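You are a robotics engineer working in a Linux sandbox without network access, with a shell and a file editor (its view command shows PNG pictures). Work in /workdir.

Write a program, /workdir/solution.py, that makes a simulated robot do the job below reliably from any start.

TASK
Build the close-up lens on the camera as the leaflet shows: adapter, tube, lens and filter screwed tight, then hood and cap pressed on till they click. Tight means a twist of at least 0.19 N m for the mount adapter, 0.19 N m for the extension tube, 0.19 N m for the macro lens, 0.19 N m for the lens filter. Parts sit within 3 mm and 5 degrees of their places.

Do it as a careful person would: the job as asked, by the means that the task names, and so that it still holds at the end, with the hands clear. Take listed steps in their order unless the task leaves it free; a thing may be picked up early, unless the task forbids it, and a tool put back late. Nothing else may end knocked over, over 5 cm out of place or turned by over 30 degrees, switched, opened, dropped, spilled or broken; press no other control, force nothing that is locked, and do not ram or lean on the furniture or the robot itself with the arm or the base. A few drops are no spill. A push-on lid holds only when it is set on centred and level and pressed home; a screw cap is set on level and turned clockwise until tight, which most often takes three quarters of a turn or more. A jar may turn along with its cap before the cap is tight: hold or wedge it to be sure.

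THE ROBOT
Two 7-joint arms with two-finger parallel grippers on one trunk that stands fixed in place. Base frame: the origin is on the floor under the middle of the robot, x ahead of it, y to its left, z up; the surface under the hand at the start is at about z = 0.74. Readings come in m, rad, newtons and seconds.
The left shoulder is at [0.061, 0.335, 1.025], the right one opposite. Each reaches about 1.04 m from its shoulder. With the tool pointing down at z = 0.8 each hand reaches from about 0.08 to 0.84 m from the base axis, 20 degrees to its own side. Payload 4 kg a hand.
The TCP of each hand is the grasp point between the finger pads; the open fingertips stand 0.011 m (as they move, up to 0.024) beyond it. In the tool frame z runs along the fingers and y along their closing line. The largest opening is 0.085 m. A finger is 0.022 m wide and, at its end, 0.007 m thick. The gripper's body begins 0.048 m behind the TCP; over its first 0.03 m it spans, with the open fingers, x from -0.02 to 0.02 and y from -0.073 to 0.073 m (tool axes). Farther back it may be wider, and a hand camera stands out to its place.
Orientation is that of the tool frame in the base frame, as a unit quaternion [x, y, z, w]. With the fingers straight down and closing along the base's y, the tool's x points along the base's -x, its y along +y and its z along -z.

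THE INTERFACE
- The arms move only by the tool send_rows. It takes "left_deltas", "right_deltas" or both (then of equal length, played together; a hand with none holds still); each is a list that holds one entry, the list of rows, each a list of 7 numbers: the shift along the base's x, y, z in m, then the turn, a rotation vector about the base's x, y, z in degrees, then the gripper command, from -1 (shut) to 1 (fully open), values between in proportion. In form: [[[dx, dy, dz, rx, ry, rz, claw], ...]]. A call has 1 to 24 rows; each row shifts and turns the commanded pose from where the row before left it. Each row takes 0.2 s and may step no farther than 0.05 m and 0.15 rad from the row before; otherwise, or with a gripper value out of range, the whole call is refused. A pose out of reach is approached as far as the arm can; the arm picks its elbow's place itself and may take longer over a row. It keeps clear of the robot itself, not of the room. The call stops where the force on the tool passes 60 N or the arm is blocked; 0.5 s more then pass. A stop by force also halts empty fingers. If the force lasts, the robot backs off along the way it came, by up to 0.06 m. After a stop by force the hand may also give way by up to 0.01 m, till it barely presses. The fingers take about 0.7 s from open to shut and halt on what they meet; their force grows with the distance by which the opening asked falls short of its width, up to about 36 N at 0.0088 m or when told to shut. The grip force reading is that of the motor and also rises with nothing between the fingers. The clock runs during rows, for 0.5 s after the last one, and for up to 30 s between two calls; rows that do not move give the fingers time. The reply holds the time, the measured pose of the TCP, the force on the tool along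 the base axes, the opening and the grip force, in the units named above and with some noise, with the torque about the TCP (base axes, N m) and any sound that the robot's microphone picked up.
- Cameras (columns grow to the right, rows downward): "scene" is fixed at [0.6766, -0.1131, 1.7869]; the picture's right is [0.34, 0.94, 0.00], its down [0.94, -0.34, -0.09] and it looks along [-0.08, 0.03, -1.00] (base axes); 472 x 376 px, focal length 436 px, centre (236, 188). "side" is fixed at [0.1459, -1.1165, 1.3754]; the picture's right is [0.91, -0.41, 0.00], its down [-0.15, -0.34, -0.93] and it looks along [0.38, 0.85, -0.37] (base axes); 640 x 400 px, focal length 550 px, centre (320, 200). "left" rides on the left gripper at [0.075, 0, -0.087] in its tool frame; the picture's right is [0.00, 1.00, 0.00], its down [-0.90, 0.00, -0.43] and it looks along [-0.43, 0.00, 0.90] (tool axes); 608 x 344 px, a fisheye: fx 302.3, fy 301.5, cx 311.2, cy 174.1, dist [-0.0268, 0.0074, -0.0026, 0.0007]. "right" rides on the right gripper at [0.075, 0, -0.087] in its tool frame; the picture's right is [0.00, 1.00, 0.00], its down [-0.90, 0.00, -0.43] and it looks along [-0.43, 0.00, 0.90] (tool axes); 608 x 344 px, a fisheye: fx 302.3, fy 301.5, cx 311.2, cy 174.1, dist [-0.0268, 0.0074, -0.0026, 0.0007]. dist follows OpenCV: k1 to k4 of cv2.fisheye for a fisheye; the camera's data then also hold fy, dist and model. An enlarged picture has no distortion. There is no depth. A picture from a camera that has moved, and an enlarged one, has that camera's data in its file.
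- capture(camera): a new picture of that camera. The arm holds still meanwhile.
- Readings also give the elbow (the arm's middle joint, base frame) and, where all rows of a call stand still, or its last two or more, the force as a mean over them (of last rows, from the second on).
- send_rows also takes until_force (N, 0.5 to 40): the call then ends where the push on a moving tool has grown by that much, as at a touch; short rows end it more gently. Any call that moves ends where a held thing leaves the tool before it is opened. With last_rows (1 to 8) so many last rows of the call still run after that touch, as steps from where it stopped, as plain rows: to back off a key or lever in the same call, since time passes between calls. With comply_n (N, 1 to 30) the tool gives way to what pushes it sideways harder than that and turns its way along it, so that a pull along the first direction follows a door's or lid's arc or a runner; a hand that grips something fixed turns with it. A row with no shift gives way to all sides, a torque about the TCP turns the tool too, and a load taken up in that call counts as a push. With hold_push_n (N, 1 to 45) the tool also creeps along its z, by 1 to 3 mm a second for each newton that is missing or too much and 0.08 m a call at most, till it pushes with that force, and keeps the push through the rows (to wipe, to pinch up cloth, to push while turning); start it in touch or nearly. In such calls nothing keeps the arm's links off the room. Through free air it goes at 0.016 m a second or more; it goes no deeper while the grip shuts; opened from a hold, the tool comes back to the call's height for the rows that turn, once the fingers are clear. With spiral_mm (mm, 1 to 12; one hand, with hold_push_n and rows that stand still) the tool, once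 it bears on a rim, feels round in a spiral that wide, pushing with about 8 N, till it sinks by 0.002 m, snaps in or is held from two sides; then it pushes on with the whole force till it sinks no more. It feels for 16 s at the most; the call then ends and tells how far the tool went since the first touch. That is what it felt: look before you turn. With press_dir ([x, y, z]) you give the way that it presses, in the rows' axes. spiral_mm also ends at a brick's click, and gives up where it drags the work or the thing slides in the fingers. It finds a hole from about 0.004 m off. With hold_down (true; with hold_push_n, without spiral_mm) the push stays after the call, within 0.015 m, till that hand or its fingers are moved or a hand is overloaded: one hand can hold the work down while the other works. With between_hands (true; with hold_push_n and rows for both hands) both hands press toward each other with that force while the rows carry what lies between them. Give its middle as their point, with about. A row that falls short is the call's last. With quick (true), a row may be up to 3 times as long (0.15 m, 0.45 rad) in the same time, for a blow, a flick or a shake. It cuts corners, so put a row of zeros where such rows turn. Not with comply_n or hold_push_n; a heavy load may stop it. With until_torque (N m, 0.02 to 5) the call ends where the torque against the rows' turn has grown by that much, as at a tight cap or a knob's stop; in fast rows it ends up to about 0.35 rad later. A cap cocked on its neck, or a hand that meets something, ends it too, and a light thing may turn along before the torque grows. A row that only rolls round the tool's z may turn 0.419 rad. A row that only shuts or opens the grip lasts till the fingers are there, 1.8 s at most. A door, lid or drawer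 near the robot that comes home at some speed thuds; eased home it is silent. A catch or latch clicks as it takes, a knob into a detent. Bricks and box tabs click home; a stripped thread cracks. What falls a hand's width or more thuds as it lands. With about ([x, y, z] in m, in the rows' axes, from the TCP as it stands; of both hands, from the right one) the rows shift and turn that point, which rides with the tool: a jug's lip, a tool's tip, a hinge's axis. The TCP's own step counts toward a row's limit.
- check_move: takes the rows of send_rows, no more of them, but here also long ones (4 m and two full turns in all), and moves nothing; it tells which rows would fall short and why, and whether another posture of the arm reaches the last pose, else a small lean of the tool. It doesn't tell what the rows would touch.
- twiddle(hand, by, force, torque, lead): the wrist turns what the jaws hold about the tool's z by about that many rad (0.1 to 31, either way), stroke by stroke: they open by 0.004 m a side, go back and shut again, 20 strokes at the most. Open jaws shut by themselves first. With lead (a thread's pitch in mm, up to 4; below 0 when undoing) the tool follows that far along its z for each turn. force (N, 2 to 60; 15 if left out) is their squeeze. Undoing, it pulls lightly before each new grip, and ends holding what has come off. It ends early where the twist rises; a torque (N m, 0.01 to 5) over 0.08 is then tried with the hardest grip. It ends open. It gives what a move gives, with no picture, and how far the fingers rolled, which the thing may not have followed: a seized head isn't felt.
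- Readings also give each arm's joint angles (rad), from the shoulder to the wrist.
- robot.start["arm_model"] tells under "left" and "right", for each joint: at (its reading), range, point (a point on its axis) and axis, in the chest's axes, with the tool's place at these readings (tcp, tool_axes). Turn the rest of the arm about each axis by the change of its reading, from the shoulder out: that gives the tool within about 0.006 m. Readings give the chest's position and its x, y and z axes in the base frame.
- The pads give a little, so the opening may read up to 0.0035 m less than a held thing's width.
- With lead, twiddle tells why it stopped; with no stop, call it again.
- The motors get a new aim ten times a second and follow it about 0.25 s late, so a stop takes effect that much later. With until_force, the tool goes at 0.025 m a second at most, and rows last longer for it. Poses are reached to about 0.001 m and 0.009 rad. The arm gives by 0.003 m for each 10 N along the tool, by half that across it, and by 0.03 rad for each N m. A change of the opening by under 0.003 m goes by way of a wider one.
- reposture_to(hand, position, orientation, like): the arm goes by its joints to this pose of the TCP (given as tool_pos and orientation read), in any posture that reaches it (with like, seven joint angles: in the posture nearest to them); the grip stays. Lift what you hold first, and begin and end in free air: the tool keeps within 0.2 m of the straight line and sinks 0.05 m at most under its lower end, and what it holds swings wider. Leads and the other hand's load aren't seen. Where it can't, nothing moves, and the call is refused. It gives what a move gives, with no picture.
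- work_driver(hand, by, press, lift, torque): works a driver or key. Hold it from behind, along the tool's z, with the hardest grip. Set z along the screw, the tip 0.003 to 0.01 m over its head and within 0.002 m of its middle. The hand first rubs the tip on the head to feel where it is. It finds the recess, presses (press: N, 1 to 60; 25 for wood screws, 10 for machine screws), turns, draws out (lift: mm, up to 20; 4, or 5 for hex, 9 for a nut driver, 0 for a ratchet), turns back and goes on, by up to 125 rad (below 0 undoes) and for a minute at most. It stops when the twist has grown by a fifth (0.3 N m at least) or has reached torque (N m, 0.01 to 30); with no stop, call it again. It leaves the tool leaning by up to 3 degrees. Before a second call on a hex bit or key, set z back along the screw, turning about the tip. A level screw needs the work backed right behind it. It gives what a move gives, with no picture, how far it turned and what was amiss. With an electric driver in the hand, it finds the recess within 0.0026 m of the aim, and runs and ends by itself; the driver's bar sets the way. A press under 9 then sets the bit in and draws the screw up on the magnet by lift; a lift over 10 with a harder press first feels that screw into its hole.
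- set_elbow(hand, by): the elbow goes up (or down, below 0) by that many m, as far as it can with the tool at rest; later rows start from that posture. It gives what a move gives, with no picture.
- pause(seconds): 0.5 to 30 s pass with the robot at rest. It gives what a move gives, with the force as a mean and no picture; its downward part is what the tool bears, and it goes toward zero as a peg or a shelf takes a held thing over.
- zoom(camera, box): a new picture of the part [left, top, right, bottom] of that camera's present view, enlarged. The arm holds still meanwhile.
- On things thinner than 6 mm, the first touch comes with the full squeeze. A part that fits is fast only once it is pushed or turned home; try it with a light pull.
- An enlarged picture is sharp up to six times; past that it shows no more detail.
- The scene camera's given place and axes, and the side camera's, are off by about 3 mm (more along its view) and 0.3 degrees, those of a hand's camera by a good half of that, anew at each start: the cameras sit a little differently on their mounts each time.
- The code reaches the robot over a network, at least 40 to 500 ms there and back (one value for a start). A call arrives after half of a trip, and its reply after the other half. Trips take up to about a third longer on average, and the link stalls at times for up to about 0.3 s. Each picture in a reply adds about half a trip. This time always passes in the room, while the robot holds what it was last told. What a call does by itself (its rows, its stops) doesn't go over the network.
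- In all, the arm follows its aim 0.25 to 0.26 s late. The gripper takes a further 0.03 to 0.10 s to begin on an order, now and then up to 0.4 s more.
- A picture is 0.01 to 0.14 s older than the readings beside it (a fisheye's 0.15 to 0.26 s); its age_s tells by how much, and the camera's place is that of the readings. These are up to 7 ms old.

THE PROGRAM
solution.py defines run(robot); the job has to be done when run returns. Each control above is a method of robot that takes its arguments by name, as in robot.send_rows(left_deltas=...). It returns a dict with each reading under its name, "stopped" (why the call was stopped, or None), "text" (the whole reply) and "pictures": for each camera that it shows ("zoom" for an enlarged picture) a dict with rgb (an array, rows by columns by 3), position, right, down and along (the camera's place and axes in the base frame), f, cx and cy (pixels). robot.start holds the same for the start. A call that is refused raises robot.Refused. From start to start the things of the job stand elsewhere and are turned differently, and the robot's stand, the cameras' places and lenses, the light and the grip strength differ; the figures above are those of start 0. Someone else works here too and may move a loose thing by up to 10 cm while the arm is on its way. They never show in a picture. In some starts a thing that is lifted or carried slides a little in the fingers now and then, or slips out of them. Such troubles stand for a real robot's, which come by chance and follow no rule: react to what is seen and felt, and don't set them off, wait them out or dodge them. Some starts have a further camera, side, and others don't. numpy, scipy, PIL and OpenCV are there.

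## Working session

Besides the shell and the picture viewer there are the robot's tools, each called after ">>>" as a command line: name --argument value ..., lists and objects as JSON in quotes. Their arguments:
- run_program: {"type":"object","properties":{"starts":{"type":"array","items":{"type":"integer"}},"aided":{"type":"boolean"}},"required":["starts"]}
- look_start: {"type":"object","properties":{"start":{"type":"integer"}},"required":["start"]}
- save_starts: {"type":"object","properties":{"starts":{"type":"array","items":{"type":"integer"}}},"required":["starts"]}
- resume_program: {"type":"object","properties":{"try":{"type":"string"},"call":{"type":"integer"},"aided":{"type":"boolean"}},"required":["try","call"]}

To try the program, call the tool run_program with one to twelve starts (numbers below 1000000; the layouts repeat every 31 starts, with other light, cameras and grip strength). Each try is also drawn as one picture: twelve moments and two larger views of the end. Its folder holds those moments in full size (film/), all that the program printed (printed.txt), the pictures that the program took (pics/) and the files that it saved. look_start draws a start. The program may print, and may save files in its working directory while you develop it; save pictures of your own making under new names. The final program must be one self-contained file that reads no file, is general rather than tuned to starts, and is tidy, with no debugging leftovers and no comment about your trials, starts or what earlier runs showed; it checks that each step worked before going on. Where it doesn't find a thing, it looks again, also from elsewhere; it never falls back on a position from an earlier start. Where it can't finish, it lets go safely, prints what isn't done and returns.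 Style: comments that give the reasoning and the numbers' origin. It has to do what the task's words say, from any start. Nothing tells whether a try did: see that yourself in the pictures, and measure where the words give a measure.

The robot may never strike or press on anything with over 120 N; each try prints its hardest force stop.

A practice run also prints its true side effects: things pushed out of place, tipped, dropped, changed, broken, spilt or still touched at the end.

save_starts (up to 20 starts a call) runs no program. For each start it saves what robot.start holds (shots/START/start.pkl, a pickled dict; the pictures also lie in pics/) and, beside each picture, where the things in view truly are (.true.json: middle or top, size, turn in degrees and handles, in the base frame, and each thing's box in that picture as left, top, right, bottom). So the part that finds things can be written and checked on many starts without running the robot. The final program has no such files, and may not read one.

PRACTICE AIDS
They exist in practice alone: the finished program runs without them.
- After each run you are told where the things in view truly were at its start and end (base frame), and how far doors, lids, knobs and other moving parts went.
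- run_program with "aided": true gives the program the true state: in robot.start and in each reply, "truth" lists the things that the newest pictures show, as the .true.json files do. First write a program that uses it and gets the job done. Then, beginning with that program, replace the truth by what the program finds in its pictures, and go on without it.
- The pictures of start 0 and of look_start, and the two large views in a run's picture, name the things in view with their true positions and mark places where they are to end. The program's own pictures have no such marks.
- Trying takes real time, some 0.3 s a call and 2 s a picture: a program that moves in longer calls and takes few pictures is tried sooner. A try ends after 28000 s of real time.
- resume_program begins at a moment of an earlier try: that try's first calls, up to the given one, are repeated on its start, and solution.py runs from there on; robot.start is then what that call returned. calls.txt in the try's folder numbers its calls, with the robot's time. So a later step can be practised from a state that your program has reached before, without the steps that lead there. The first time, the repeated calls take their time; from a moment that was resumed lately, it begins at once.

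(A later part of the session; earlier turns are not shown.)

```bash
cd /workdir/runs && awk '$1>=630 && $1<=700' 015_start2/log.txt | cut -c1-260; echo; awk '$1>=826 && $1<=865' 015_start1/log.txt | cut -c1-260; ls 015_start2/film
```

```text
 632.6      . l 9 {'until_force': 5} [726.5 279.7 774.4] t2.1 F [-0.3  0.  -0.4] Mz 0.02 w70.4 j [ 1.3 -0.9  1.4 -0.4] d [-0.6 -0.9 -0.2] 
 632.6    = fit filter (727.0 280.6 755.6 tilt 22.5 az -0) [pic58] [0.002, 0.002, 0.0003] 1 -> ((727.4 280.5 755.1 tilt 22.6 az -1) 0.8827) TRUE [728 280 755] tilt 23 
 634.4      . l 3 {'until_force': 5} [727.  280.2 773.9] t2.1 F [0.1 0.3 0. ] Mz -0.04 w70.4 j [ 1.3 -0.9  1.4 -0.4] d [-0.5 -0.3 -0.3] 
 634.4   = approach -> (727.4 280.5 755.1 tilt 22.6 az -1) TRUE [728 280 755] tilt 23 
 636.2     . l 1  [727.1 280.3 774.1] t1.9 F [-0.4  0.3  0.1] Mz 0.01 w52.2 j [ 1.3 -0.9  1.4 -0.4] d [-0.3 -0.2  0. ] 
 638.2     . l 4 {'until_force': 5} [728.  280.3 794.4] t1.9 F [ 0.   0.3 -0.1] Mz 0.02 w52.2 j [ 1.3 -0.9  1.4 -0.4] d [ 0.7 -0.1  0.3] 
 639.9     . l 5  [727.  280.5 838.9] t1.9 F [ 0.7  0.1 -0.1] Mz 0.01 w52.2 j [ 1.2 -1.   1.5 -0.4] d [-0.5  0.1 -0.3] 
 639.9  > measure_grip  left
 639.9   = fit filter (727.3 280.7 819.9 tilt 22.6 az -1) [pic59] 0.002 4 -> ((727.3 280.5 820.0 tilt 22.7 az 1) 0.8582) TRUE [728 280 820] tilt 23 
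 639.9  = measure_grip -> True  
 639.9  > hand_over  left
 639.9   > go_to  [2: St(left c0.0 p[450  17 962] tilt111 roll359 o0)]
 646.2      . l 23  [477.6  43.6 957.8] t99.5 F [0.2 0.2 0.7] Mz 0.01 w52.2 j [ 2.1 -1.7  0.6  1.2] d [27.8 26.3 -4.7] stopped in row 20 (left hand): the arm was blocked (upper arm on something 
 646.2   ! go_to Setback('stopped in row 20 (left hand): the arm was blocked (upper arm on something outside); the commanded pose is now the measured one')
 646.2  ! hand_over Setback('stopped in row 20 (left hand): the arm was blocked (upper arm on something outside); the commanded pose is now the measured one')
 646.2  > recover 
 646.2  > finish 
 646.2   > deliver  left
 646.2    > measure_grip  left
 646.2     = fit filter (477.9 25.1 961.8 tilt 101.0 az -93) [pic60] 0.002 4 -> ((477.2 25.2 964.6 tilt 101.7 az -94) 0.776) TRUE [478  25 962] tilt 78 
 646.2     = best_fit filter [(477.2 25.2 964.6 tilt 101.7 az -94)..28] [pic60] 0.003 8 -> ((477.4 26.6 964.6 tilt 105.4 az -92) 0.7921) TRUE [478  25 962] tilt 78 3s
 646.2    = measure_grip -> True  3s
 646.2    = deliveries  left filter (3.8 0.9 17.9 tilt 25.0 az -179) [0.404 0.24 ]  -> None TRUE [478  25 962] tilt 78 
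 646.2   ! deliver Setback('there is nowhere to put the lens filter')
 646.2   > recover 
 646.2   > deliver  left
 646.2    > measure_grip  left
 646.2     = fit filter (477.4 26.6 964.6 tilt 105.4 az -92) [pic61] 0.002 4 -> ((477.3 26.5 964.6 tilt 105.4 az -92) 0.7851) TRUE [478  25 962] tilt 78 
 646.2    = measure_grip -> True  
 646.2    = deliveries  left filter (3.8 1.0 17.9 tilt 25.0 az -179) [0.404 0.24 ]  -> (9.5 other hand None []) TRUE [478  25 962] tilt 78 
 646.2    > hand_over  left
 646.2     > go_to  [2: St(left c0.0 p[451  15 959] tilt115 roll358 o0)]
 651.8        . l 6  [473.5  39.2 972. ] t103.1 F [-0.4  1.1 -0.4] Mz 0.01 w52.2 j [ 2.1 -1.7  0.6  1.3] d [22.4 24.5 13. ] stopped in row 3 (left hand): the arm was blocked (upper arm on something o
 651.8     ! go_to Setback('stopped in row 3 (left hand): the arm was blocked (upper arm on something outside); the commanded pose is now the measured one')
 651.8    ! hand_over Setback('stopped in row 3 (left hand): the arm was blocked (upper arm on something outside); the commanded pose is now the measured one')
 651.8   ! deliver Setback('stopped in row 3 (left hand): the arm was blocked (upper arm on something outside); the commanded pose is now the measured one')
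 651.8   > recover 
 651.8   > deliver  left
 651.8    > measure_grip  left
 651.8     = fit filter (472.8 22.6 979.8 tilt 101.8 az -91) [pic62] 0.002 4 -> ((472.9 22.1 979.6 tilt 102.8 az -91) 0.7864) TRUE [474  21 978] tilt 82 
 651.8    = measure_grip -> True  
 651.8    = deliveries  left filter (3.5 0.8 18.4 tilt 26.0 az -180) [0.404 0.24 ]  -> None TRUE [474  21 978] tilt 82 
 651.8   ! deliver Setback('there is nowhere to put the lens filter')
 651.8   > recover 
 656.8     . l 16  [ 348.7  449.5 1080.2] t0.2 F [ 0.5  0.  -0.1] Mz -0.01 w52.2 j [ 0.7 -2.   1.7  1.1] d [-1.3 -0.5  0.2] 
 656.8  > locate  lens
 656.8   > inspect  lens (556.7 -59.0 781.9 tilt 0.8 az -3)
 656.8    > go_to  [120: St(right c0.4 p[557 -59 906] tilt0 roll32 o85)]
 661.0       . r 15  [557.1 -58.4 906.5] t0.2 F [0.5 0.5 0.2] Mz -0.03 w85.1 j [ 0.9 -0.9  1.3  2.1] d [0.4 0.6 0.1] 
 661.0    = go_to -> St(right c0.4 p[557 -59 906] tilt0 roll32 o85)  
 661.0    > go_to  [120: St(right c0.0 p[557 -59 906] tilt0 roll212 o85)]
 667.4       . r 24  [557.1 -58.  907.1] t0.3 F [0.7 0.4 0. ] Mz -0.01 w85.1 j [ 0.7 -0.2  1.2 -0.5] d [0.3 1.  0.7] 
 668.7       . r 3  [557.2 -58.1 906.8] t0.2 F [-0.7  0.2 -0.1] Mz 0.02 w85.1 j [ 0.7 -0.2  1.2 -0.7] d [0.4 0.7 0.2] 
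 668.7    = go_to -> St(right c0.0 p[557 -59 906] tilt0 roll212 o85)  
 668.7    = search  [tube, lens, hood] [pic63, pic64] [ 0.51  -0.106] [ 0.604 -0.012] 0.00035 -> {lens:((557.7 -59.3 782.3 tilt 0.4 az -88) 0.8433)}  6s
 668.7          lens (557.7 -59.3 782.3 tilt 0.4 az -88) 0.84 TRUE [559 -59 782] tilt 0
 668.7    = settle lens [(556.7 -59.0 781.9 tilt 0.8 az -3)] [pic63, pic64] 0.00035 -> ((557.7 -59.3 782.3 tilt 0.4 az -87) 0.8433) TRUE [559 -59 782] tilt 0 
 668.7    = fit lens (557.7 -59.3 782.3 tilt 0.4 az -88) [pic63, pic64] 0.0015 3 -> ((557.7 -59.1 782.3 tilt 0.7 az -96) 0.8025) TRUE [559 -59 782] tilt 0 
 668.7   = inspect -> (557.7 -59.1 782.3 tilt 0.7 az -96) TRUE [559 -59 782] tilt 0 8s
 668.7  = locate -> (557.7 -59.1 782.3 tilt 0.7 az -96) TRUE [559 -59 782] tilt 0 8s
 668.7  > pick_up  lens (557.7 -59.1 782.3 tilt 0.7 az -96)
 668.7   = pickups  [left, right] lens (557.7 -59.1 782.3 tilt 0.7 az -96)  [0.404 0.24 ] [] -> [48: St(left c0.6 p[558 -59 795] tilt1 roll119 o72)] TRUE [559 -59 782] tilt 0 
 668.7   > go_to  [48: St(left c0.6 p[558 -59 795] tilt1 roll119 o72)]
 682.4      . r 16  [ 350.7 -449.3 1080.8] t0.2 F [ 0.  -0.1 -0.4] Mz -0.02 w85.1 j [ 0.  -0.3  1.4  2. ] d [0.7 0.7 0.8] 
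 687.2      . l 19  [558.2 -59.3 858.1] t0.7 F [-0.1 -0.7 -0.6] Mz -0.02 w52.2 j [ 1.2 -1.1  1.5  0.6] d [ 0.5  0.  -1.8] 
 687.2   = go_to -> St(left c0.6 p[558 -59 795] tilt1 roll119 o72)  
 687.2   > approach  St(left c0.6 p[558 -59 795] tilt1 roll119 o72) lens (557.7 -59.1 782.3 tilt 0.7 az -96)
 687.2    = fit lens (557.7 -59.1 782.3 tilt 0.7 az -96) [pic65] [0.002, 0.002, 0.0003] 1 -> ((558.4 -58.2 782.3 tilt 0.1 az -98) 0.4609) TRUE [559 -59 782] tilt 0 
 689.7      . l 9 {'until_force': 5} [559.1 -58.6 839.6] t0.7 F [0.1 0.3 0.4] Mz 0.06 w52.2 j [ 1.2 -1.1  1.4  0.6] d [ 0.7 -0.2 44.7] stopped in row 4 (left hand): the force on the tool changed by as much as w
 689.7   ! approach Bump('the left hand met something')
 689.7  ! pick_up Bump('the left hand met something')
 689.7  > recover 
 692.0     . l 5 {'until_force': 10} [558.3 -59.5 869.7] t0.7 F [ 0.2 -0.4 -2.5] Mz -0.04 w52.2 j [ 1.1 -1.1  1.5  0.6] d [-0.8 -0.9  0.1] 
 692.0  > finish 
 692.0   > deliver  left
 692.0    > measure_grip  left
 692.0     = fit filter (556.9 -62.6 851.3 tilt 153.3 az 80) [pic66] 0.002 4 -> ((555.6 -65.1 851.2 tilt 151.1 az 82) 0.6471) TRUE [558 -61 850] tilt 1 
 692.0     = best_fit filter [(555.6 -65.1 851.2 tilt 151.1 az 82)..28] [pic66] 0.003 8 -> ((556.0 -67.5 859.2 tilt 174.2 az 85) 0.7558) TRUE [558 -61 850] tilt 1 3s
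 692.0    = measure_grip -> True  3s
 692.0    = deliveries  left filter (8.4 0.9 10.4 tilt 5.1 az 176) [0.404 0.24 ]  -> (7.508 other hand None []) TRUE [558 -61 850] tilt 1 
 692.0    > hand_over  left
 692.0     > go_to  [2: St(left c0.0 p[451  10 961] tilt95 roll6 o0)]
 699.3        . l 16  [450.    9.7 961.7] t95.1 F [ 1.   0.2 -2.4] Mz 0.01 w52.2 j [ 2.1 -1.7  0.4  1. ] d [-0.8  0.1  1. ] 
 699.3     = go_to -> St(left c0.0 p[451  10 961] tilt95 roll6 o0)  
 699.3     > measure_grip  left
 699.3      = fit filter (449.1 0.1 971.0 tilt 90.0 az -90) [pic67] 0.002 4 -> ((449.2 -0.5 972.6 tilt 91.3 az -91) 0.7481) TRUE [450 -10 965] tilt 91 
 699.3      = best_fit filter [(449.2 -0.5 972.6 tilt 91.3 az -91)..28] [pic67] 0.003 8 -> ((449.4 -14.3 969.4 tilt 84.5 az -92) 0.7557) TRUE [450 -10 965] tilt 91 2s
 699.3     = measure_grip -> True  2s
 699.3     > go_to  [2: St(right c0.0 p[449 -35 971] tilt84 roll282 o72)] 0.08

 826.2     . r 5  [548.1 -42.7 843.9] t0.9 F [-0.8 -0.4  0.1] Mz 0.03 w51.6 j [ 0.9 -0.6  1.1  1.5] d [-0.2  0.2  2. ] 
 826.2  > measure_grip  right
 826.2   = fit filter (549.5 -43.6 825.4 tilt 0.3 az -25) [pic67] 0.002 4 -> ((549.3 -43.9 825.3 tilt 0.3 az 0) 0.832) TRUE [550 -45 825] tilt 0 
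 826.2  = measure_grip -> True  
 826.2  > hand_over  right
 826.2   > go_to  [2: St(right c0.0 p[450 -19 972] tilt89 roll11 o0)]
 831.7      . r 17  [450.8 -20.3 970.9] t89.2 F [ 0.4  1.1 -0.4] Mz 0.00 w51.6 j [ 1.7 -1.4  0.3  1.7] d [ 0.7 -1.7 -0.9] 
 831.7   = go_to -> St(right c0.0 p[450 -19 972] tilt89 roll11 o0)  
 831.7   > go_to  [2: St(left c0.0 p[451  19 969] tilt90 roll280 o72)] 0.08
 838.0      . l 24  [ 409.5  228.7 1009.9] t56.1 F [-0.2  0.4  0.5] Mz 0.01 w72.5 j [ 0.5 -0.8  1.1 -0.8] d [-2.8 -2.9 -1.5] 
 842.1      . l 16  [448.4  96.1 969.1] t89.2 F [0.1 0.2 0.2] Mz 0.02 w72.5 j [ 1.  -0.6  1.1 -1.9] d [ 0.5 -0.2  0.9] 
 842.1   = go_to -> St(left c0.0 p[451  19 969] tilt90 roll280 o72)  
 846.4     . l 10 {'until_force': 5} [450.5  20.5 970.8] t90.0 F [ 0.4  0.4 -0.5] Mz -0.01 w72.5 j [ 1.1 -0.7  1.  -1.8] d [-0.2  1.2  1.5] 
 848.3     . l 1  [450.7  21.5 969.2] t89.8 F [0.8 3.4 0. ] Mz -0.03 w45.8 j [ 1.1 -0.7  1.  -1.8] d [ 0.1  1.9 -0.5] 
 849.8     . l 1  [450.2  20.2 970.6] t89.8 F [ 0.6 -0.5 -0.5] Mz 0.00 w72.6 j [ 1.1 -0.7  1.  -1.8] d [-0.5  0.1  1. ] 
 852.1     . l 7  [450.  107.6 971.9] t89.8 F [ 0.3  0.2 -0.6] Mz 0.03 w72.6 j [ 1.  -0.6  1.2 -1.9] d [-0.2 -2.6  0.9] 
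 858.4     . l 24  [ 388.2  323.6 1037.8] t33.9 F [ 0.1  0.3 -0.8] Mz 0.02 w72.6 j [ 0.4 -1.1  1.3  0.1] d [ 0.4  3.2 -1.3] 
 862.5     . l 16  [ 349.7  452.2 1079.3] t0.5 F [0.2 0.3 0.3] Mz -0.04 w72.6 j [ 0.4 -1.7  1.5  1.4] d [-0.7 -1.   0.6] 
 862.5  ! hand_over Setback('the lens filter is not squarely between the fingers')
 862.5  > recover 
 862.5  > finish 
 862.5   > deliver  right
 862.5    > measure_grip  right
 862.5     = fit filter (450.4 -1.5 969.2 tilt 89.8 az 90) [pic68] 0.002 4 -> ((449.9 -3.8 967.1 tilt 87.0 az 90) 0.699) TRUE [451  -1 968] tilt 90 
 862.5     = best_fit filter [(449.9 -3.8 967.1 tilt 87.0 az 90)..28] [pic68] 0.003 8 -> ((450.0 -3.5 966.9 tilt 87.1 az 90) 0.6942) TRUE [451  -1 968] tilt 90 3s
 862.5    = measure_grip -> True  3s
 862.5    = deliveries  right filter (-3.7 -0.5 16.6 tilt 3.8 az -6) [ 0.454 -0.08 ]  -> (7.382 other hand None []) TRUE [451  -1 968] tilt 90 
 862.5    > hand_over  right
 862.5     > go_to  [2: St(right c0.0 p[450 -16 975] tilt86 roll13 o0)]
00_0s.png
01_45s.png
02_84s.png
03_181s.png
04_261s.png
05_418s.png
06_583s.png
07_845s.png
08_998s.png
09_1228s.png
10_1433s.png
11_1758s.png
```

```bash
cd /workdir
cat > dev/exp_cap.py <<'E'
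import numpy as np
from scipy.spatial.transform import Rotation
np.set_printoptions(precision=2, suppress=True, linewidth=200)
class X:
    def __init__(s, robot, hand='right'):
        s.robot, s.hand, s.r = robot, hand, dict(robot.start); s.claw = -1; s.sounds = ''
    def g(s, n): return np.array(s.r[s.hand + '_' + n], float)
    @property
    def p(s): return s.g('tool_pos')
    @property
    def R(s): return Rotation.from_quat(s.g('orientation')).as_matrix()
    def send(s, rows, tag='', **o):
        rows = [[float(v) for v in (list(r) + [0] * 6)[:6]] + [s.claw] for r in rows]
        r = s.robot.send_rows(**{s.hand + '_deltas': [rows]}, **o); s.r.update(r)
        s.sounds += str(r.get('heard') or '')
        print('%-6s' % tag, o or '', np.round(s.p * 1000, 1), 't%.1f' % np.degrees(np.arccos(-s.R[2, 2])), 'F', s.g('force'), 'M', s.g('moment'), 'w%.1f' % (s.g('grip_width') * 1000), (r.get('stopped') or '')[:22], r.get('heard') or '')
        return r
    def open(s, w): s.claw = 2 * w / 0.085 - 1; return s.send([[0]], 'grip')
    def to(s, p, R=None, step=0.02, **o):
        d = np.array(p) - s.p; tw = np.zeros(3) if R is None else Rotation.from_matrix(R @ s.R.T).as_rotvec()
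        n = int(np.ceil(max(np.linalg.norm(d) / step, np.linalg.norm(tw) / 0.14, 1e-3)))
        return s.send([[*(d / n), *np.degrees(tw / n)]] * n + [[0]] * 2, 'to', **o)
    def upright(s):
        z = s.R[:, 2]; a = np.cross(z, [0, 0, -1.]); return Rotation.from_rotvec(a / np.linalg.norm(a) * np.arccos(-z[2])).as_matrix() @ s.R
C = np.array([0.6457, -0.0201])
def put(x):
    x.send([[0, 0, -0.001]] * 13 + [[0]] * 2, 'touch', until_force=3)
    x.open(0.074)
    x.to(x.p + [0, 0, 0.03])
E
cat dev/exp_cap.py - > solution.py <<'E'
def run(robot):
    x = X(robot); put(x)
    x.to([*C, 0.985], x.upright()); x.open(0)
    x.to([*C, 0.972])
    x.send([[0, 0, -0.0005]] * 22 + [[0]] * 2, 'touch', until_force=1.5)
    for i in range(40):
        x.send([[0, 0, -0.0005]] + [[0]] * 3, 'step')
        if x.g('force')[2] > 40 or 'pop' in x.sounds: break
    x.to(x.p + [0, 0, 0.03])
E
```

```text
(no output)
```

>>> resume_program --try "015_start17" --call 372 --aided true

```text
start 17: the program ran to its end; ended at 1127 s after 48 calls; force stops 0; side effects: none; picture: runs/016_start17/film.png
truly, at the start (base frame, m): mount adapter middle [0.652, -0.317, 0.76], turned -4.0 degrees; extension tube middle [0.519, 0.121, 0.764], turned -117.0 degrees; macro lens middle [0.728, -0.17, 0.782], turned 152.0 degrees; lens filter middle [0.637, 0.105, 0.757], turned 104.0 degrees; lens hood middle [0.8, 0.175, 0.755], turned 41.0 degrees; hood cap middle [0.578, -0.324, 0.757], turned 0.0 degrees; studio camera middle [0.659, -0.008, 0.775], turned -90.0 degrees; lens parts board middle [0.65, -0.02, 0.761], turned -90.0 degrees
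truly, at the end (base frame, m): mount adapter middle [0.646, -0.02, 0.801], turned -95.0 degrees; extension tube middle [0.646, -0.02, 0.822], turned -163.0 degrees; macro lens middle [0.646, -0.02, 0.865], turned -160.0 degrees; lens filter middle [0.646, -0.02, 0.902], turned 161.0 degrees; lens hood middle [0.646, -0.02, 0.919], turned 52.0 degrees; hood cap middle [0.57, -0.347, 0.75], turned 2.0 degrees; studio camera middle [0.659, -0.008, 0.775], turned -90.0 degrees; lens parts board middle [0.65, -0.02, 0.761], turned -90.0 degrees; close-up lens leaflet middle [0.936, -0.124, 0.873], turned -94.0 degrees; yellow t-shirt middle [0.635, 0.56, 0.774]

step    [645.6 -19.1 955.6] t6.3 F [ 0.3 -0.5 -0.1] M [ 0.01 -0.04 -0.01] w0.2  
step    [645.5 -19.1 954.4] t6.3 F [ 0.2 -0.2  0.8] M [0.01 0.02 0.02] w0.2  
step    [645.5 -19.1 954.5] t6.3 F [-0.4  0.9 -0.4] M [0.02 0.02 0.  ] w0.2  
step    [645.8 -19.3 953.3] t6.3 F [-1.2  0.6  1. ] M [ 0.01  0.01 -0.01] w0.2  
step    [645.8 -19.2 953.4] t6.3 F [ 0.9 -1.   0.6] M [ 0.   -0.03  0.  ] w0.2  
step    [645.8 -19.3 952.4] t6.3 F [ 0.3 -0.5 -0.1] M [ 0.01  0.   -0.03] w0.2  
step    [645.8 -19.3 952.5] t6.3 F [-0.5 -1.  -0.2] M [ 0.   -0.01  0.  ] w0.2  
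step    [645.6 -19.  951.3] t6.3 F [-0.5  0.4  0.4] M [-0.01  0.01 -0.03] w0.2  
step    [645.7 -19.  951.4] t6.3 F [ 0.2 -0.5 -0.2] M [-0.04 -0.01  0.  ] w0.2  
step    [645.6 -19.2 950.4] t6.3 F [-0.5  0.1 -1. ] M [-0.05  0.02 -0.02] w0.2  
step    [645.6 -19.1 950.5] t6.3 F [ 0.8  0.  -0.2] M [ 0.02 -0.02  0.06] w0.2  
step    [645.7 -19.2 949.5] t6.3 F [ 0.5 -0.5 -0.1] M [-0.01  0.    0.02] w0.2  
step    [645.8 -19.2 949.6] t6.3 F [ 0.9 -0.5  0.1] M [-0.01 -0.04  0.  ] w0.2  
step    [645.6 -19.4 948.5] t6.3 F [-0.3  0.2 -0.3] M [ 0.01 -0.01  0.01] w0.2  
step    [645.7 -19.4 948.6] t6.3 F [-0.2 -0.1  0.8] M [-0.01 -0.01  0.03] w0.2  
step    [645.7 -19.4 948.6] t6.3 F [-0.1  0.2  0. ] M [-0.01  0.    0.01] w0.2  
step    [645.6 -19.3 947.4] t6.3 F [ 0.  -0.4  0. ] M [ 0.01  0.04 -0.01] w0.2  
step    [645.8 -19.4 946.5] t6.3 F [-0.6  0.5 -0.4] M [ 0.02  0.02 -0.01] w0.2  
step    [645.8 -19.4 946.6] t6.3 F [ 0.8  0.1 -0.2] M [0.01 0.02 0.  ] w0.2  
step    [646.3 -19.8 946.6] t6.3 F [ 0.4 -1.1  0.4] M [ 0.01 -0.02  0.  ] w0.2  
step    [645.7 -19.2 945.4] t6.3 F [-0.2 -0.7 -0.1] M [-0.02 -0.02 -0.02] w0.2  
step    [646.5 -19.6 944.4] t6.3 F [ 0.6 -0.2  0.2] M [-0.03  0.01 -0.01] w0.2  
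step    [645.8 -19.2 944.5] t6.3 F [ 0.  -0.3  0.2] M [0.   0.03 0.04] w0.2  
step    [645.9 -19.1 943.4] t6.3 F [ 0.8 -1.1 -0.6] M [ 0.   -0.03 -0.01] w0.2  
step    [645.1 -19.5 943. ] t6.3 F [-0.4  0.   0. ] M [-0.03  0.    0.03] w0.2  
step    [645.1 -19.6 942.9] t6.3 F [-0.3  0.   1.1] M [-0.02  0.03  0.03] w0.2  
step    [645.2 -19.5 941.8] t6.3 F [-0.4 -0.2  0.3] M [-0.01 -0.02 -0.01] w0.2  
step    [645.2 -19.5 941.9] t6.3 F [ 0.3 -0.2 -0.7] M [ 0.04 -0.03  0.01] w0.2  
step    [645.6 -20.  941. ] t6.3 F [-1.3  0.3 -0.6] M [ 0.02  0.   -0.02] w0.2  
step    [645.6 -20.  941. ] t6.3 F [ 0.5  0.5 -0.6] M [-0.04  0.02  0.04] w0.2  
to      [645.2 -19.6 969.9] t6.3 F [-0.8 -0.4 -0.6] M [-0.02  0.   -0.01] w0.2
```

```bash
cd /workdir; head -12 runs/016_start17/printed.txt | cut -c1-200; ls runs/016_start17; sed -n '365,378p' runs/016_start17/calls.txt
```

```text
touch  {'until_force': 3} [646.1 -19.9 961.6] t13.6 F [-0.4  0.4 -1.4] M [ 0.02  0.01 -0.01] w0.0  
grip    [646.1 -19.9 961.7] t13.6 F [-1.2 -0.4 -0.4] M [ 0.04 -0.03 -0.02] w74.7  
to      [646.3 -20.  991.8] t13.6 F [0.3 0.3 0.8] M [ 0.02  0.01 -0.01] w74.7  
to      [645.7 -20.1 987.4] t6.3 F [ 0.3 -1.3 -0.1] M [ 0.02 -0.01  0.01] w74.7  
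grip    [646.  -20.3 987.9] t6.3 F [ 0.4  0.1 -0.5] M [ 0.02 -0.02 -0.03] w0.2  
to      [646.1 -19.1 972.1] t6.4 F [ 0.8  0.8 -1.1] M [-0.02 -0.02 -0.01] w0.2  
touch  {'until_force': 1.5} [645.5 -19.7 961.5] t6.3 F [ 0.  -0.9  0.9] M [ 0.03  0.   -0.01] w0.2  
step    [645.3 -19.6 960.5] t6.3 F [-0.7 -0.4 -0.2] M [-0.01  0.02  0.01] w0.2  
step    [645.3 -19.6 960.6] t6.3 F [0.2 0.2 0. ] M [-0.03  0.02  0.  ] w0.2  
step    [645.4 -19.5 959.4] t6.3 F [0.4 0.7 0.2] M [0.02 0.   0.02] w0.2  
step    [645.4 -19.5 959.5] t6.3 F [-0.6 -0.2  0.7] M [ 0.03  0.   -0.02] w0.2  
step    [645.1 -19.2 958.3] t6.3 F [ 0.2 -0.1  1. ] M [0.01 0.02 0.01] w0.2  
calls.txt
film
film.png
printed.txt
solution.py
365 1031.9 s send_rows
366 1032.2 s zoom
367 1033.4 s check_move
368 1037.1 s send_rows
369 1037.2 s zoom
370 1037.8 s zoom
371 1041.4 s send_rows
372 1043.2 s send_rows
373 1047.0 s send_rows
374 1048.7 s send_rows
375 1050.3 s send_rows
376 1051.6 s send_rows
377 1053.3 s send_rows
378 1054.8 s send_rows
```

```bash
cd /workdir/runs && grep -l "pop\|snap" */printed.txt */log.txt 2>/dev/null; for f in $(grep -l "pop" 00*/printed.txt 01[0-2]*/printed.txt 00*/log.txt 01[0-4]*/log.txt 2>/dev/null); do echo "== $f"; grep -B12 -A4 "pop" $f | cut -c1-230 | head -60; done
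```

```text
010_start31/printed.txt
012_start31/log.txt
014_start30/log.txt
014_start7/log.txt
015_start0/log.txt
015_start13/log.txt
015_start17/log.txt
015_start22/log.txt
015_start26/log.txt
015_start3/log.txt
015_start62/log.txt
015_start9/log.txt
== 012_start31/log.txt
     [] ([0.573, 0.043, 0.793], 86.0, 0, [0.786, 0.8]) ([0.573, 0.043, 0.774], 84.0, 0, [0.759, 0.79])
press14 t 85.5 p [0.5741 0.0422 0.8235] tilt 0.11 yaw -0.1 F [-0.8 -2.1 13.7] M [-0.04  0.09  0.  ] w 0.0307 gf 0.6 j7 2.058 stop None
     [] ([0.573, 0.043, 0.793], 86.0, 0, [0.786, 0.8]) ([0.573, 0.043, 0.774], 84.0, 0, [0.759, 0.79])
press17 t 87.0 p [0.5745 0.0427 0.8235] tilt 0.16 yaw -0.1 F [-1.7 -2.  17.1] M [-0.12  0.11  0.  ] w 0.0307 gf 1.4 j7 2.059 stop None
     [] ([0.573, 0.043, 0.793], 86.0, 0, [0.786, 0.8]) ([0.573, 0.043, 0.774], 84.0, 0, [0.759, 0.79])
press20 t 88.5 p [0.5749 0.043  0.8234] tilt 0.16 yaw -0.1 F [-2.6 -2.3 20.9] M [-0.15  0.14  0.02] w 0.0309 gf 2.6 j7 2.059 stop None
     [] ([0.573, 0.043, 0.793], 86.0, 0, [0.786, 0.8]) ([0.574, 0.043, 0.774], 84.0, 0, [0.759, 0.79])
press24 t 90.0 p [0.5749 0.0432 0.8233] tilt 0.32 yaw -0.1 F [-1.5 -1.  22. ] M [-0.15  0.18  0.01] w 0.0309 gf 2.9 j7 2.058 stop None
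     [] ([0.574, 0.044, 0.793], 86.0, 0, [0.786, 0.8]) ([0.574, 0.044, 0.774], 84.0, 0, [0.759, 0.79])
press28 t 91.4 p [0.5755 0.0437 0.8232] tilt 0.26 yaw -0.1 F [-3.2 -2.8 28.6] M [-0.29  0.2   0.  ] w 0.0314 gf 4.1 j7 2.059 stop None
     [] ([0.574, 0.044, 0.793], 86.0, 0, [0.786, 0.8]) ([0.575, 0.044, 0.774], 84.0, 0, [0.759, 0.79])
press33 t 92.9 p [0.576  0.0441 0.8231] tilt 0.36 yaw -0.1 F [-3.5 -1.7 32.9] M [-0.33  0.25 -0.01] w 0.0314 gf 4.1 j7 2.059 stop None
     ['heard: pop'] ([0.575, 0.044, 0.793], 86.0, 0, [0.786, 0.8]) ([0.575, 0.044, 0.774], 84.0, 0, [0.758, 0.79])
([0.575, 0.045, 0.793], 86.0, 0, [0.786, 0.8]) ([0.575, 0.044, 0.774], 84.0, 0, [0.759, 0.79])
== 014_start7/log.txt
1992.3  > pick_up  hood (648.1 28.9 915.8 tilt 0.4 az -100)
1992.3   = pickups  [left, right] hood (648.1 28.9 915.8 tilt 0.4 az -100)  [0.455 0.   ] [] -> [62: St(left c1.6 p[647  31 934] tilt7 roll144 o72)] TRUE [647  29 916] tilt 0 4s
1992.3   > go_to  [62: St(left c1.6 p[647  31 934] tilt7 roll144 o72)]
2013.0      . l 22  [646.6  31.7 997.3] t6.8 F [-0.4  0.4 -0.1] Mz -0.01 w72.5 j [ 0.8 -0.2  1.5  0.6] 
2013.0   = go_to -> St(left c1.6 p[647  31 934] tilt7 roll144 o72)  
2013.0   > approach  St(left c1.6 p[647  31 934] tilt7 roll144 o72) hood (648.1 28.9 915.8 tilt 0.4 az -100)
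2013.0    = fit hood (648.1 28.9 915.8 tilt 0.4 az -100) [pic122] [0.002, 0.002, 0.0003] 1 -> ((648.0 28.6 915.9 tilt 0.5 az -93) 0.8709) TRUE [647  29 916] tilt 0 
2019.1      . l 9 {'until_force': 5} [647.   30.  934.6] t6.8 F [ 0.   0.6 -1.2] Mz -0.03 w72.5 j [ 0.9 -0.2  1.3  0.6] 
2019.1    = fit hood (648.0 28.6 915.9 tilt 0.5 az -93) [pic123] [0.002, 0.002, 0.0003] 1 -> ((647.8 28.4 915.9 tilt 0.4 az -113) 0.8624) TRUE [647  29 916] tilt 0 
2022.8      . l 3 {'until_force': 5} [646.   30.1 933.6] t6.8 F [0.  0.3 0.5] Mz 0.01 w72.5 j [ 0.9 -0.2  1.3  0.6] 
2022.8   = approach -> (647.8 28.4 915.9 tilt 0.4 az -113) TRUE [647  29 916] tilt 0 
2025.4     . l 1  [646.4  30.1 933.8] t6.4 F [0.  0.2 0.5] Mz -0.01 w54.0 j [ 0.9 -0.2  1.3  0.6] 
2028.0     . l 4 {'until_force': 5} [645.7  29.7 952.8] t6.4 F [ 0.2  0.1 -0.8] Mz -0.02 w54.0 j [ 0.9 -0.2  1.3  0.6]  heard=pop
2030.5     . l 5  [ 645.5   28.9 1000.5] t6.4 F [ 0.7  0.2 -0.8] Mz -0.02 w54.0 j [ 0.9 -0.2  1.5  0.6] 
2030.5  > deliver  left
2030.5   > measure_grip  left
2030.5    = fit hood (646.9 27.2 982.6 tilt 0.4 az -113) [pic124] 0.002 4 -> ((646.9 27.0 982.2 tilt 0.3 az -100) 0.8541) TRUE [646  28 982] tilt 0 
```

```bash
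cd /workdir/runs && grep -B14 -A12 "snap" 012_start31/log.txt | cut -c1-230 | head -90; echo; grep -B8 -A6 snap 010_start31/printed.txt | cut -c1-230; echo; for s in 30 7; do grep -B3 -A8 "snap" 014_start$s/log.txt | grep " \. [lr] " | cut -c1-220 | head -20; echo; done
```

```text
shut lens hood t 17.8 p [ 0.7541 -0.0781  0.7833] tilt 13.99 yaw 21.0 F [-0.3 -0.1  0.2] M [-0.03  0.01  0.  ] w 0.0539 gf 27.3 j7 2.688 stop None
lifted t 19.4 p [ 0.7537 -0.0775  0.87  ] tilt 13.99 yaw 21.0 F [-0.2 -0.6  0.1] M [ 0.01  0.05 -0.02] w 0.0539 gf 27.1 j7 2.751 stop None
over t 24.0 p [0.5699 0.0409 0.8   ] tilt 14.27 yaw 20.5 F [ 0.2  0.  -1. ] M [ 0.   -0.01 -0.01] w 0.0539 gf 27.9 j7 2.054 stop None
[0.5703 0.039  0.7956]
touch t 26.3 p [0.5698 0.0397 0.7916] tilt 14.27 yaw 20.5 F [0.1 0.2 0.1] M [-0.04 -0.02 -0.01] w 0.0539 gf 27.6 j7 2.044 stop stopped in row 7 (right hand): the force on the tool changed by as much as was asked; the commanded pos
    ['heard: snap', "stopped in row 7 (right hand): the force on the tool changed by as much as was asked; the commanded pose now lies on the row's line, as far along as the tool got"] ([0.574, 0.041, 0.775], 85.0, 0, [0.759, 0.79
released ([0.574, 0.041, 0.775], 85.0, 0, [0.759, 0.79]) ([0.574, 0.041, 0.757], 89.0, 0, [0.751, 0.764])
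above t 31.3 p [0.5737 0.0411 0.8197] tilt 0.0 yaw 0.2 F [-0.5  0.4 -0.7] M [0.02 0.   0.01] w 0.046 gf 0.1 j7 2.046 stop None
touch t 33.8 p [0.5742 0.0413 0.8118] tilt 0.0 yaw 0.2 F [-0.5  0.3  1.2] M [-0.04  0.01 -0.01] w 0.046 gf 0.4 j7 2.044 stop stopped in row 7 (right hand): the force on the tool changed by as much as was asked; the commanded pose 
    ([0.574, 0.041, 0.775], 85.0, 0, [0.759, 0.79])
press5 t 35.2 p [0.5742 0.0415 0.8117] tilt 0.11 yaw 0.1 F [-0.3 -0.4  5.2] M [ 0.    0.02 -0.01] w 0.046 gf 0.4 j7 2.04 stop None
     [] ([0.574, 0.042, 0.775], 85.0, 0, [0.759, 0.79]) ([0.574, 0.042, 0.757], 89.0, 0, [0.751, 0.764])
press8 t 36.7 p [0.5743 0.0418 0.8115] tilt 0.23 yaw 0.1 F [-0.8 -1.2  8.1] M [-0.13  0.01 -0.03] w 0.0467 gf 1.7 j7 2.039 stop None
     [] ([0.574, 0.042, 0.774], 85.0, 0, [0.759, 0.79]) ([0.574, 0.042, 0.757], 89.0, 0, [0.751, 0.764])
press11 t 38.1 p [0.5743 0.0423 0.8111] tilt 0.34 yaw 0.1 F [-1.6 -1.  10.9] M [-0.12  0.01 -0.01] w 0.0469 gf 2.3 j7 2.04 stop None
     [] ([0.574, 0.042, 0.774], 85.0, 0, [0.759, 0.79]) ([0.574, 0.042, 0.757], 89.0, 0, [0.751, 0.764])
press14 t 39.6 p [0.5746 0.0425 0.811 ] tilt 0.36 yaw 0.1 F [-1.  -1.  13.6] M [-0.17  0.05 -0.02] w 0.0469 gf 2.6 j7 2.04 stop None
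     [] ([0.574, 0.042, 0.774], 85.0, 0, [0.759, 0.79]) ([0.574, 0.042, 0.757], 89.0, 0, [0.751, 0.764])

     [] ([0.574, -0.227, 0.786], 91.0, 5, [0.776, 0.797]) ['stopped', 'text', 'time', 'chest position', 'chest axes', 'truth', 'pictures']
press9 t 103.3 p [ 0.5748 -0.2266  0.7954] tilt 0.49 yaw 0.0 F [-0.6  0.1  9.3] M [ 0.14 -0.05 -0.01] w 0.0566 gf 27.3 j7 2.251 stop None
     [] ([0.574, -0.227, 0.786], 91.0, 5, [0.776, 0.796]) ['stopped', 'text', 'time', 'chest position', 'chest axes', 'truth', 'pictures']
press13 t 104.8 p [ 0.5751 -0.2262  0.7953] tilt 0.57 yaw 0.1 F [-1.6 -0.8 12.8] M [ 0.25 -0.04  0.04] w 0.0566 gf 26.9 j7 2.251 stop None
     [] ([0.574, -0.226, 0.786], 91.0, 5, [0.776, 0.796]) ['stopped', 'text', 'time', 'chest position', 'chest axes', 'truth', 'pictures']
press17 t 106.2 p [ 0.5759 -0.2259  0.7943] tilt 0.65 yaw 0.1 F [-2.5 -1.  17.3] M [0.27 0.01 0.02] w 0.0562 gf 27.4 j7 2.253 stop None
     [] ([0.575, -0.226, 0.785], 91.0, 4, [0.776, 0.795]) ['stopped', 'text', 'time', 'chest position', 'chest axes', 'truth', 'pictures']
press22 t 107.7 p [ 0.5756 -0.2274  0.7911] tilt 0.47 yaw 0.0 F [-4.7 -2.5 20.2] M [ 0.1  -0.02 -0.02] w 0.0556 gf 27.1 j7 2.246 stop None
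     ['heard: snap'] ([0.574, -0.227, 0.784], 91.0, 0, [0.777, 0.791]) ['stopped', 'text', 'time', 'chest position', 'chest axes', 'heard', 'truth', 'pictures']
press28 t 109.2 p [ 0.5759 -0.2272  0.7901] tilt 0.62 yaw -0.0 F [-4.3 -2.6 27.2] M [-0.01  0.09 -0.05] w 0.0556 gf 26.9 j7 2.241 stop None
     [] ([0.574, -0.227, 0.784], 91.0, 0, [0.777, 0.791]) ['stopped', 'text', 'time', 'chest position', 'chest axes', 'truth', 'pictures']
press35 t 110.6 p [ 0.5771 -0.2269  0.7833] tilt 0.7 yaw -0.0 F [-3.2 -2.8 27.1] M [-0.02  0.06 -0.03] w 0.0556 gf 26.5 j7 2.236 stop None
     [] ([0.575, -0.227, 0.784], 91.0, 0, [0.777, 0.791]) ['stopped', 'text', 'time', 'chest position', 'chest axes', 'truth', 'pictures']
pulled t 114.1 p [ 0.5742 -0.2266  0.7972] tilt 0.16 yaw -0.0 F [-0.2 -0.3 -0.4] M [-0.02 -0.02  0.  ] w 0.0556 gf 25.5 j7 2.253 stop None
["right joints allow a turn about the tool's z of: [6.283, -0.873]"] ([0.572, -0.227, 0.798], 91.0, 1, [0.791, 0.806]) ([0.571, -0.227, 0.781], 80.0, 1, [0.765, 0.797])

1272.2       . l 9 {'until_force': 5} [597.1  80.3 952.6] t0.7 F [-0.4  1.   0.1] Mz -0.01 w53.1 j [ 0.8 -0.7  1.4  1.9] 
1274.8       . l 4 {'until_force': 5} [596.2  79.6 940.3] t0.4 F [-0.4 -0.1  0.7] Mz 0.01 w53.1 j [ 0.8 -0.7  1.4  1.9] 
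1278.5       . l 16 {'until_force': 3} [596.5  79.8 930.5] t0.7 F [ 0.  -0.1  0. ] Mz 0.00 w53.1 j [ 0.9 -0.7  1.4  1.9] stopped in row 11 (left hand): the force on the tool changed by as much as  heard=snap
1280.6       . l 1  [595.6  79.5 930.7] t0.7 F [-0.4 -0.2  0.1] Mz 0.00 w72.5 j [ 0.9 -0.7  1.4  1.9] 
1283.2       . l 4 {'until_force': 5} [595.6  79.1 947.1] t0.7 F [ 0.4  0.5 -0.4] Mz -0.01 w72.5 j [ 0.8 -0.7  1.4  1.9] 
1288.4       . l 11  [ 595.2   80.4 1039.3] t0.1 F [ 0.   0.3 -0.1] Mz 0.03 w85.2 j [ 0.8 -0.5  1.6  1. ] 

1281.8      . l 1  [645.   30.7 932.1] t0.3 F [ 0.5 -0.6 -0.8] Mz 0.00 w53.5 j [ 1.  -0.2  1.5  0.3] 
1284.5      . l 6 {'hold_push_n': 16} [645.9  30.4 930.5] t0.6 F [-2.6  2.1 15.5] Mz -0.06 w53.5 j [ 1.  -0.2  1.5  0.3]  heard=snap
1286.7      . l 4  [646.   30.3 930.5] t0.5 F [-1.1  2.5 13.6] Mz -0.01 w53.5 j [ 1.  -0.2  1.5  0.3] 
1288.9      . l 4  [646.   30.3 930.5] t0.5 F [-2.   1.8 13.6] Mz -0.08 w53.5 j [ 1.  -0.2  1.5  0.3] 
1291.1      . l 4  [646.   30.3 930.5] t0.5 F [-1.   2.  13.6] Mz -0.05 w53.5 j [ 1.  -0.2  1.5  0.3] 
1293.3      . l 4  [645.9  30.2 930.4] t0.6 F [-0.2  1.6 13. ] Mz -0.08 w53.5 j [ 1.  -0.2  1.5  0.3] 
1295.5      . l 4  [646.1  30.2 930.5] t0.4 F [-2.1  2.  10.9] Mz -0.05 w53.5 j [ 1.  -0.2  1.5  0.3] 
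1297.6      . l 4  [646.1  30.3 930.5] t0.5 F [-0.1  0.9 10. ] Mz -0.04 w53.5 j [ 1.  -0.2  1.5  0.3] 
1299.8      . l 4  [646.1  30.3 930.4] t0.4 F [-0.6  1.8 10. ] Mz -0.04 w53.5 j [ 1.  -0.2  1.5  0.3] 
1302.1      . l 4  [646.2  30.1 930.4] t0.5 F [-0.7  1.8  8.7] Mz -0.09 w53.5 j [ 1.  -0.2  1.5  0.3] 
2045.8       . l 9 {'until_force': 5} [646.5  29.4 955.3] t6.7 F [ 0.3 -0.2 -0.2] Mz 0.02 w54.0 j [ 0.8  0.1  1.3 -0.5] 
2048.2       . l 4 {'until_force': 5} [645.1  29.9 942.8] t6.7 F [ 0.9 -0.1 -1.2] Mz -0.01 w54.0 j [ 0.8  0.1  1.3 -0.5] 
2052.1       . l 16 {'until_force': 3} [645.7  29.5 934.1] t6.3 F [ 1.  -1.3  0. ] Mz -0.03 w54.0 j [ 0.9  0.1  1.3 -0.5] stopped in row 12 (left hand): the force on the tool changed by as much as  heard=snap
2053.9       . l 1  [645.7  30.  934.5] t6.3 F [ 0.5  0.4 -0.6] Mz 0.00 w71.9 j [ 0.9  0.1  1.3 -0.5] 
2056.3       . l 4 {'until_force': 5} [646.2  30.7 950.1] t6.3 F [ 0.2 -0.6 -0.3] Mz 0.01 w71.9 j [ 0.9  0.1  1.3 -0.5] 
2061.9       . l 13  [ 633.6   35.3 1038.7] t7.2 F [-0.1  0.2  0.3] Mz 0.01 w84.9 j [ 0.8  0.3  1.5 -1.7] 
```

```bash
cd /workdir/runs && grep -n "heard" 012_start31/log.txt | cut -c1-200; sed -n '18,60p' 012_start31/log.txt | cut -c1-200; ls 012_*/; grep -l snap 012_*/* 011_*/* 2>/dev/null
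```

```text
6:    ['heard: snap', "stopped in row 7 (right hand): the force on the tool changed by as much as was asked; the commanded pose now lies on the row's line, as far along as the tool got"] ([0.574, 0.04
59:     ['heard: pop'] ([0.575, 0.044, 0.793], 86.0, 0, [0.786, 0.8]) ([0.575, 0.044, 0.774], 84.0, 0, [0.758, 0.79])
     [] ([0.574, 0.042, 0.774], 85.0, 0, [0.759, 0.79]) ([0.574, 0.042, 0.757], 89.0, 0, [0.751, 0.764])
press17 t 41.0 p [0.575  0.0428 0.8108] tilt 0.34 yaw 0.1 F [-3.3 -2.  16.7] M [-0.13  0.09 -0.01] w 0.0477 gf 3.7 j7 2.04 stop None
     [] ([0.575, 0.043, 0.774], 85.0, 0, [0.759, 0.79]) ([0.575, 0.043, 0.757], 89.0, 0, [0.751, 0.764])
press20 t 42.5 p [0.5753 0.0432 0.8107] tilt 0.46 yaw 0.1 F [-1.9 -2.  19.7] M [-0.22  0.06 -0.02] w 0.0479 gf 4.8 j7 2.039 stop None
     [] ([0.575, 0.043, 0.774], 85.0, 0, [0.759, 0.79]) ([0.575, 0.043, 0.757], 89.0, 0, [0.751, 0.764])
press24 t 44.0 p [0.5757 0.0432 0.8107] tilt 0.58 yaw 0.1 F [-2.5 -2.4 23.5] M [-0.21  0.08 -0.03] w 0.0485 gf 6.1 j7 2.039 stop None
     [] ([0.576, 0.043, 0.774], 85.0, 0, [0.759, 0.79]) ([0.575, 0.043, 0.757], 89.0, 0, [0.751, 0.764])
press28 t 45.5 p [0.5762 0.0437 0.8105] tilt 0.7 yaw 0.1 F [-3.3 -2.4 27.9] M [-0.28  0.11  0.04] w 0.0491 gf 7.3 j7 2.039 stop None
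     [] ([0.576, 0.044, 0.774], 85.0, 0, [0.759, 0.79]) ([0.576, 0.044, 0.757], 89.0, 0, [0.751, 0.764])
press33 t 46.9 p [0.5765 0.0438 0.8101] tilt 0.83 yaw 0.0 F [-3.5 -2.9 33. ] M [-0.34  0.11 -0.02] w 0.0499 gf 9.8 j7 2.037 stop None
     [] ([0.576, 0.044, 0.774], 85.0, 0, [0.759, 0.79]) ([0.576, 0.044, 0.757], 89.0, 0, [0.751, 0.764])
press38 t 48.4 p [0.5769 0.0444 0.81  ] tilt 0.92 yaw 0.0 F [-5.1 -4.1 38. ] M [-0.36  0.18 -0.01] w 0.0512 gf 12.4 j7 2.037 stop None
     [] ([0.577, 0.044, 0.774], 85.0, 0, [0.758, 0.79]) ([0.577, 0.044, 0.757], 89.0, 0, [0.75, 0.764])
([0.574, 0.042, 0.775], 85.0, 0, [0.759, 0.79]) ([0.574, 0.042, 0.757], 89.0, 0, [0.751, 0.764])
shut hood cap t 64.6 p [ 0.7472 -0.1613  0.7757] tilt 13.87 yaw 13.9 F [ 0.9 -0.3 -1. ] M [-0.04 -0.01  0.03] w 0.0557 gf 27.4 j7 2.578 stop None
lifted t 66.2 p [ 0.7459 -0.1604  0.8699] tilt 14.11 yaw 13.9 F [-0.3  0.   0.2] M [-0.02  0.    0.  ] w 0.0557 gf 27.4 j7 2.642 stop None
over t 70.7 p [0.569  0.0417 0.8189] tilt 14.13 yaw 14.1 F [ 0.4 -0.5 -0.4] M [-0.02 -0.01 -0.02] w 0.0557 gf 27.9 j7 1.981 stop None
[0.57  0.041 0.816]
touch t 72.9 p [0.5683 0.0417 0.8109] tilt 14.11 yaw 13.9 F [1.  0.1 1. ] M [-0.01  0.    0.  ] w 0.0557 gf 27.9 j7 1.969 stop stopped in row 6 (right hand): the force on the tool changed by as much a
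    ["stopped in row 6 (right hand): the force on the tool changed by as much as was asked; the commanded pose now lies on the row's line, as far along as the tool got"] ([0.572, 0.042, 0.794], 86.0, 
released ([0.572, 0.043, 0.793], 86.0, 0, [0.786, 0.8]) ([0.572, 0.042, 0.775], 85.0, 0, [0.759, 0.79])
above t 77.6 p [0.5739 0.0425 0.8305] tilt 0.26 yaw 0.5 F [-0.5  0.4  0. ] M [-0.01  0.    0.  ] w 0.0301 gf 0.0 j7 2.073 stop None
touch t 79.7 p [0.5731 0.0417 0.8238] tilt 0.26 yaw 0.0 F [-0.4 -0.1  1.2] M [ 0.03 -0.01  0.05] w 0.0301 gf 0.2 j7 2.059 stop stopped in row 6 (right hand): the force on the tool changed by as much a
    ([0.572, 0.043, 0.793], 86.0, 0, [0.786, 0.8])
press5 t 81.1 p [0.5737 0.0417 0.8237] tilt 0.16 yaw -0.0 F [-0.6 -0.6  6.5] M [0.   0.02 0.03] w 0.0301 gf 0.0 j7 2.061 stop None
     [] ([0.572, 0.043, 0.793], 86.0, 0, [0.786, 0.8]) ([0.573, 0.043, 0.775], 84.0, 0, [0.759, 0.79])
press8 t 82.6 p [0.5737 0.0419 0.8236] tilt 0.11 yaw -0.1 F [ 0.4 -0.3  8.4] M [-0.03 -0.01  0.01] w 0.0301 gf 0.3 j7 2.058 stop None
     [] ([0.572, 0.043, 0.793], 86.0, 0, [0.786, 0.8]) ([0.573, 0.043, 0.774], 84.0, 0, [0.759, 0.79])
press11 t 84.1 p [0.5739 0.042  0.8236] tilt 0.11 yaw -0.1 F [-0.8  0.1 10.3] M [-0.04  0.06  0.01] w 0.0301 gf 0.2 j7 2.058 stop None
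     [] ([0.573, 0.043, 0.793], 86.0, 0, [0.786, 0.8]) ([0.573, 0.043, 0.774], 84.0, 0, [0.759, 0.79])
press14 t 85.5 p [0.5741 0.0422 0.8235] tilt 0.11 yaw -0.1 F [-0.8 -2.1 13.7] M [-0.04  0.09  0.  ] w 0.0307 gf 0.6 j7 2.058 stop None
     [] ([0.573, 0.043, 0.793], 86.0, 0, [0.786, 0.8]) ([0.573, 0.043, 0.774], 84.0, 0, [0.759, 0.79])
press17 t 87.0 p [0.5745 0.0427 0.8235] tilt 0.16 yaw -0.1 F [-1.7 -2.  17.1] M [-0.12  0.11  0.  ] w 0.0307 gf 1.4 j7 2.059 stop None
     [] ([0.573, 0.043, 0.793], 86.0, 0, [0.786, 0.8]) ([0.573, 0.043, 0.774], 84.0, 0, [0.759, 0.79])
press20 t 88.5 p [0.5749 0.043  0.8234] tilt 0.16 yaw -0.1 F [-2.6 -2.3 20.9] M [-0.15  0.14  0.02] w 0.0309 gf 2.6 j7 2.059 stop None
     [] ([0.573, 0.043, 0.793], 86.0, 0, [0.786, 0.8]) ([0.574, 0.043, 0.774], 84.0, 0, [0.759, 0.79])
press24 t 90.0 p [0.5749 0.0432 0.8233] tilt 0.32 yaw -0.1 F [-1.5 -1.  22. ] M [-0.15  0.18  0.01] w 0.0309 gf 2.9 j7 2.058 stop None
     [] ([0.574, 0.044, 0.793], 86.0, 0, [0.786, 0.8]) ([0.574, 0.044, 0.774], 84.0, 0, [0.759, 0.79])
press28 t 91.4 p [0.5755 0.0437 0.8232] tilt 0.26 yaw -0.1 F [-3.2 -2.8 28.6] M [-0.29  0.2   0.  ] w 0.0314 gf 4.1 j7 2.059 stop None
     [] ([0.574, 0.044, 0.793], 86.0, 0, [0.786, 0.8]) ([0.575, 0.044, 0.774], 84.0, 0, [0.759, 0.79])
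press33 t 92.9 p [0.576  0.0441 0.8231] tilt 0.36 yaw -0.1 F [-3.5 -1.7 32.9] M [-0.33  0.25 -0.01] w 0.0314 gf 4.1 j7 2.059 stop None
     ['heard: pop'] ([0.575, 0.044, 0.793], 86.0, 0, [0.786, 0.8]) ([0.575, 0.044, 0.774], 84.0, 0, [0.758, 0.79])
([0.575, 0.045, 0.793], 86.0, 0, [0.786, 0.8]) ([0.575, 0.044, 0.774], 84.0, 0, [0.759, 0.79])
012_start11/:
calls.txt
data.pkl
film
film.png
log.txt
pics
printed.txt
solution.py

012_start14/:
calls.txt
data.pkl
film
film.png
log.txt
pics
printed.txt
solution.py

012_start15/:
calls.txt
data.pkl
film
film.png
log.txt
pics
printed.txt
solution.py

012_start16/:
calls.txt
data.pkl
film
film.png
log.txt
pics
printed.txt
solution.py

012_start21/:
calls.txt
data.pkl
film
film.png
log.txt
pics
printed.txt
solution.py

012_start24/:
calls.txt
data.pkl
film
film.png
log.txt
pics
printed.txt
solution.py

012_start25/:
calls.txt
data.pkl
film
film.png
log.txt
pics
printed.txt
solution.py

012_start29/:
calls.txt
data.pkl
film
film.png
log.txt
pics
printed.txt
solution.py

012_start31/:
calls.txt
data.pkl
film
film.png
log.txt
pics
printed.txt
solution.py

012_start4/:
calls.txt
data.pkl
film
film.png
log.txt
pics
printed.txt
solution.py

012_start6/:
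calls.txt
data.pkl
film
film.png
log.txt
pics
printed.txt
solution.py

012_start8/:
calls.txt
data.pkl
film
film.png
log.txt
pics
printed.txt
solution.py
012_start11/solution.py
012_start14/solution.py
012_start15/solution.py
012_start16/solution.py
012_start21/solution.py
012_start24/solution.py
012_start25/solution.py
012_start29/solution.py
012_start31/log.txt
012_start31/solution.py
012_start4/solution.py
012_start6/solution.py
012_start8/solution.py
```

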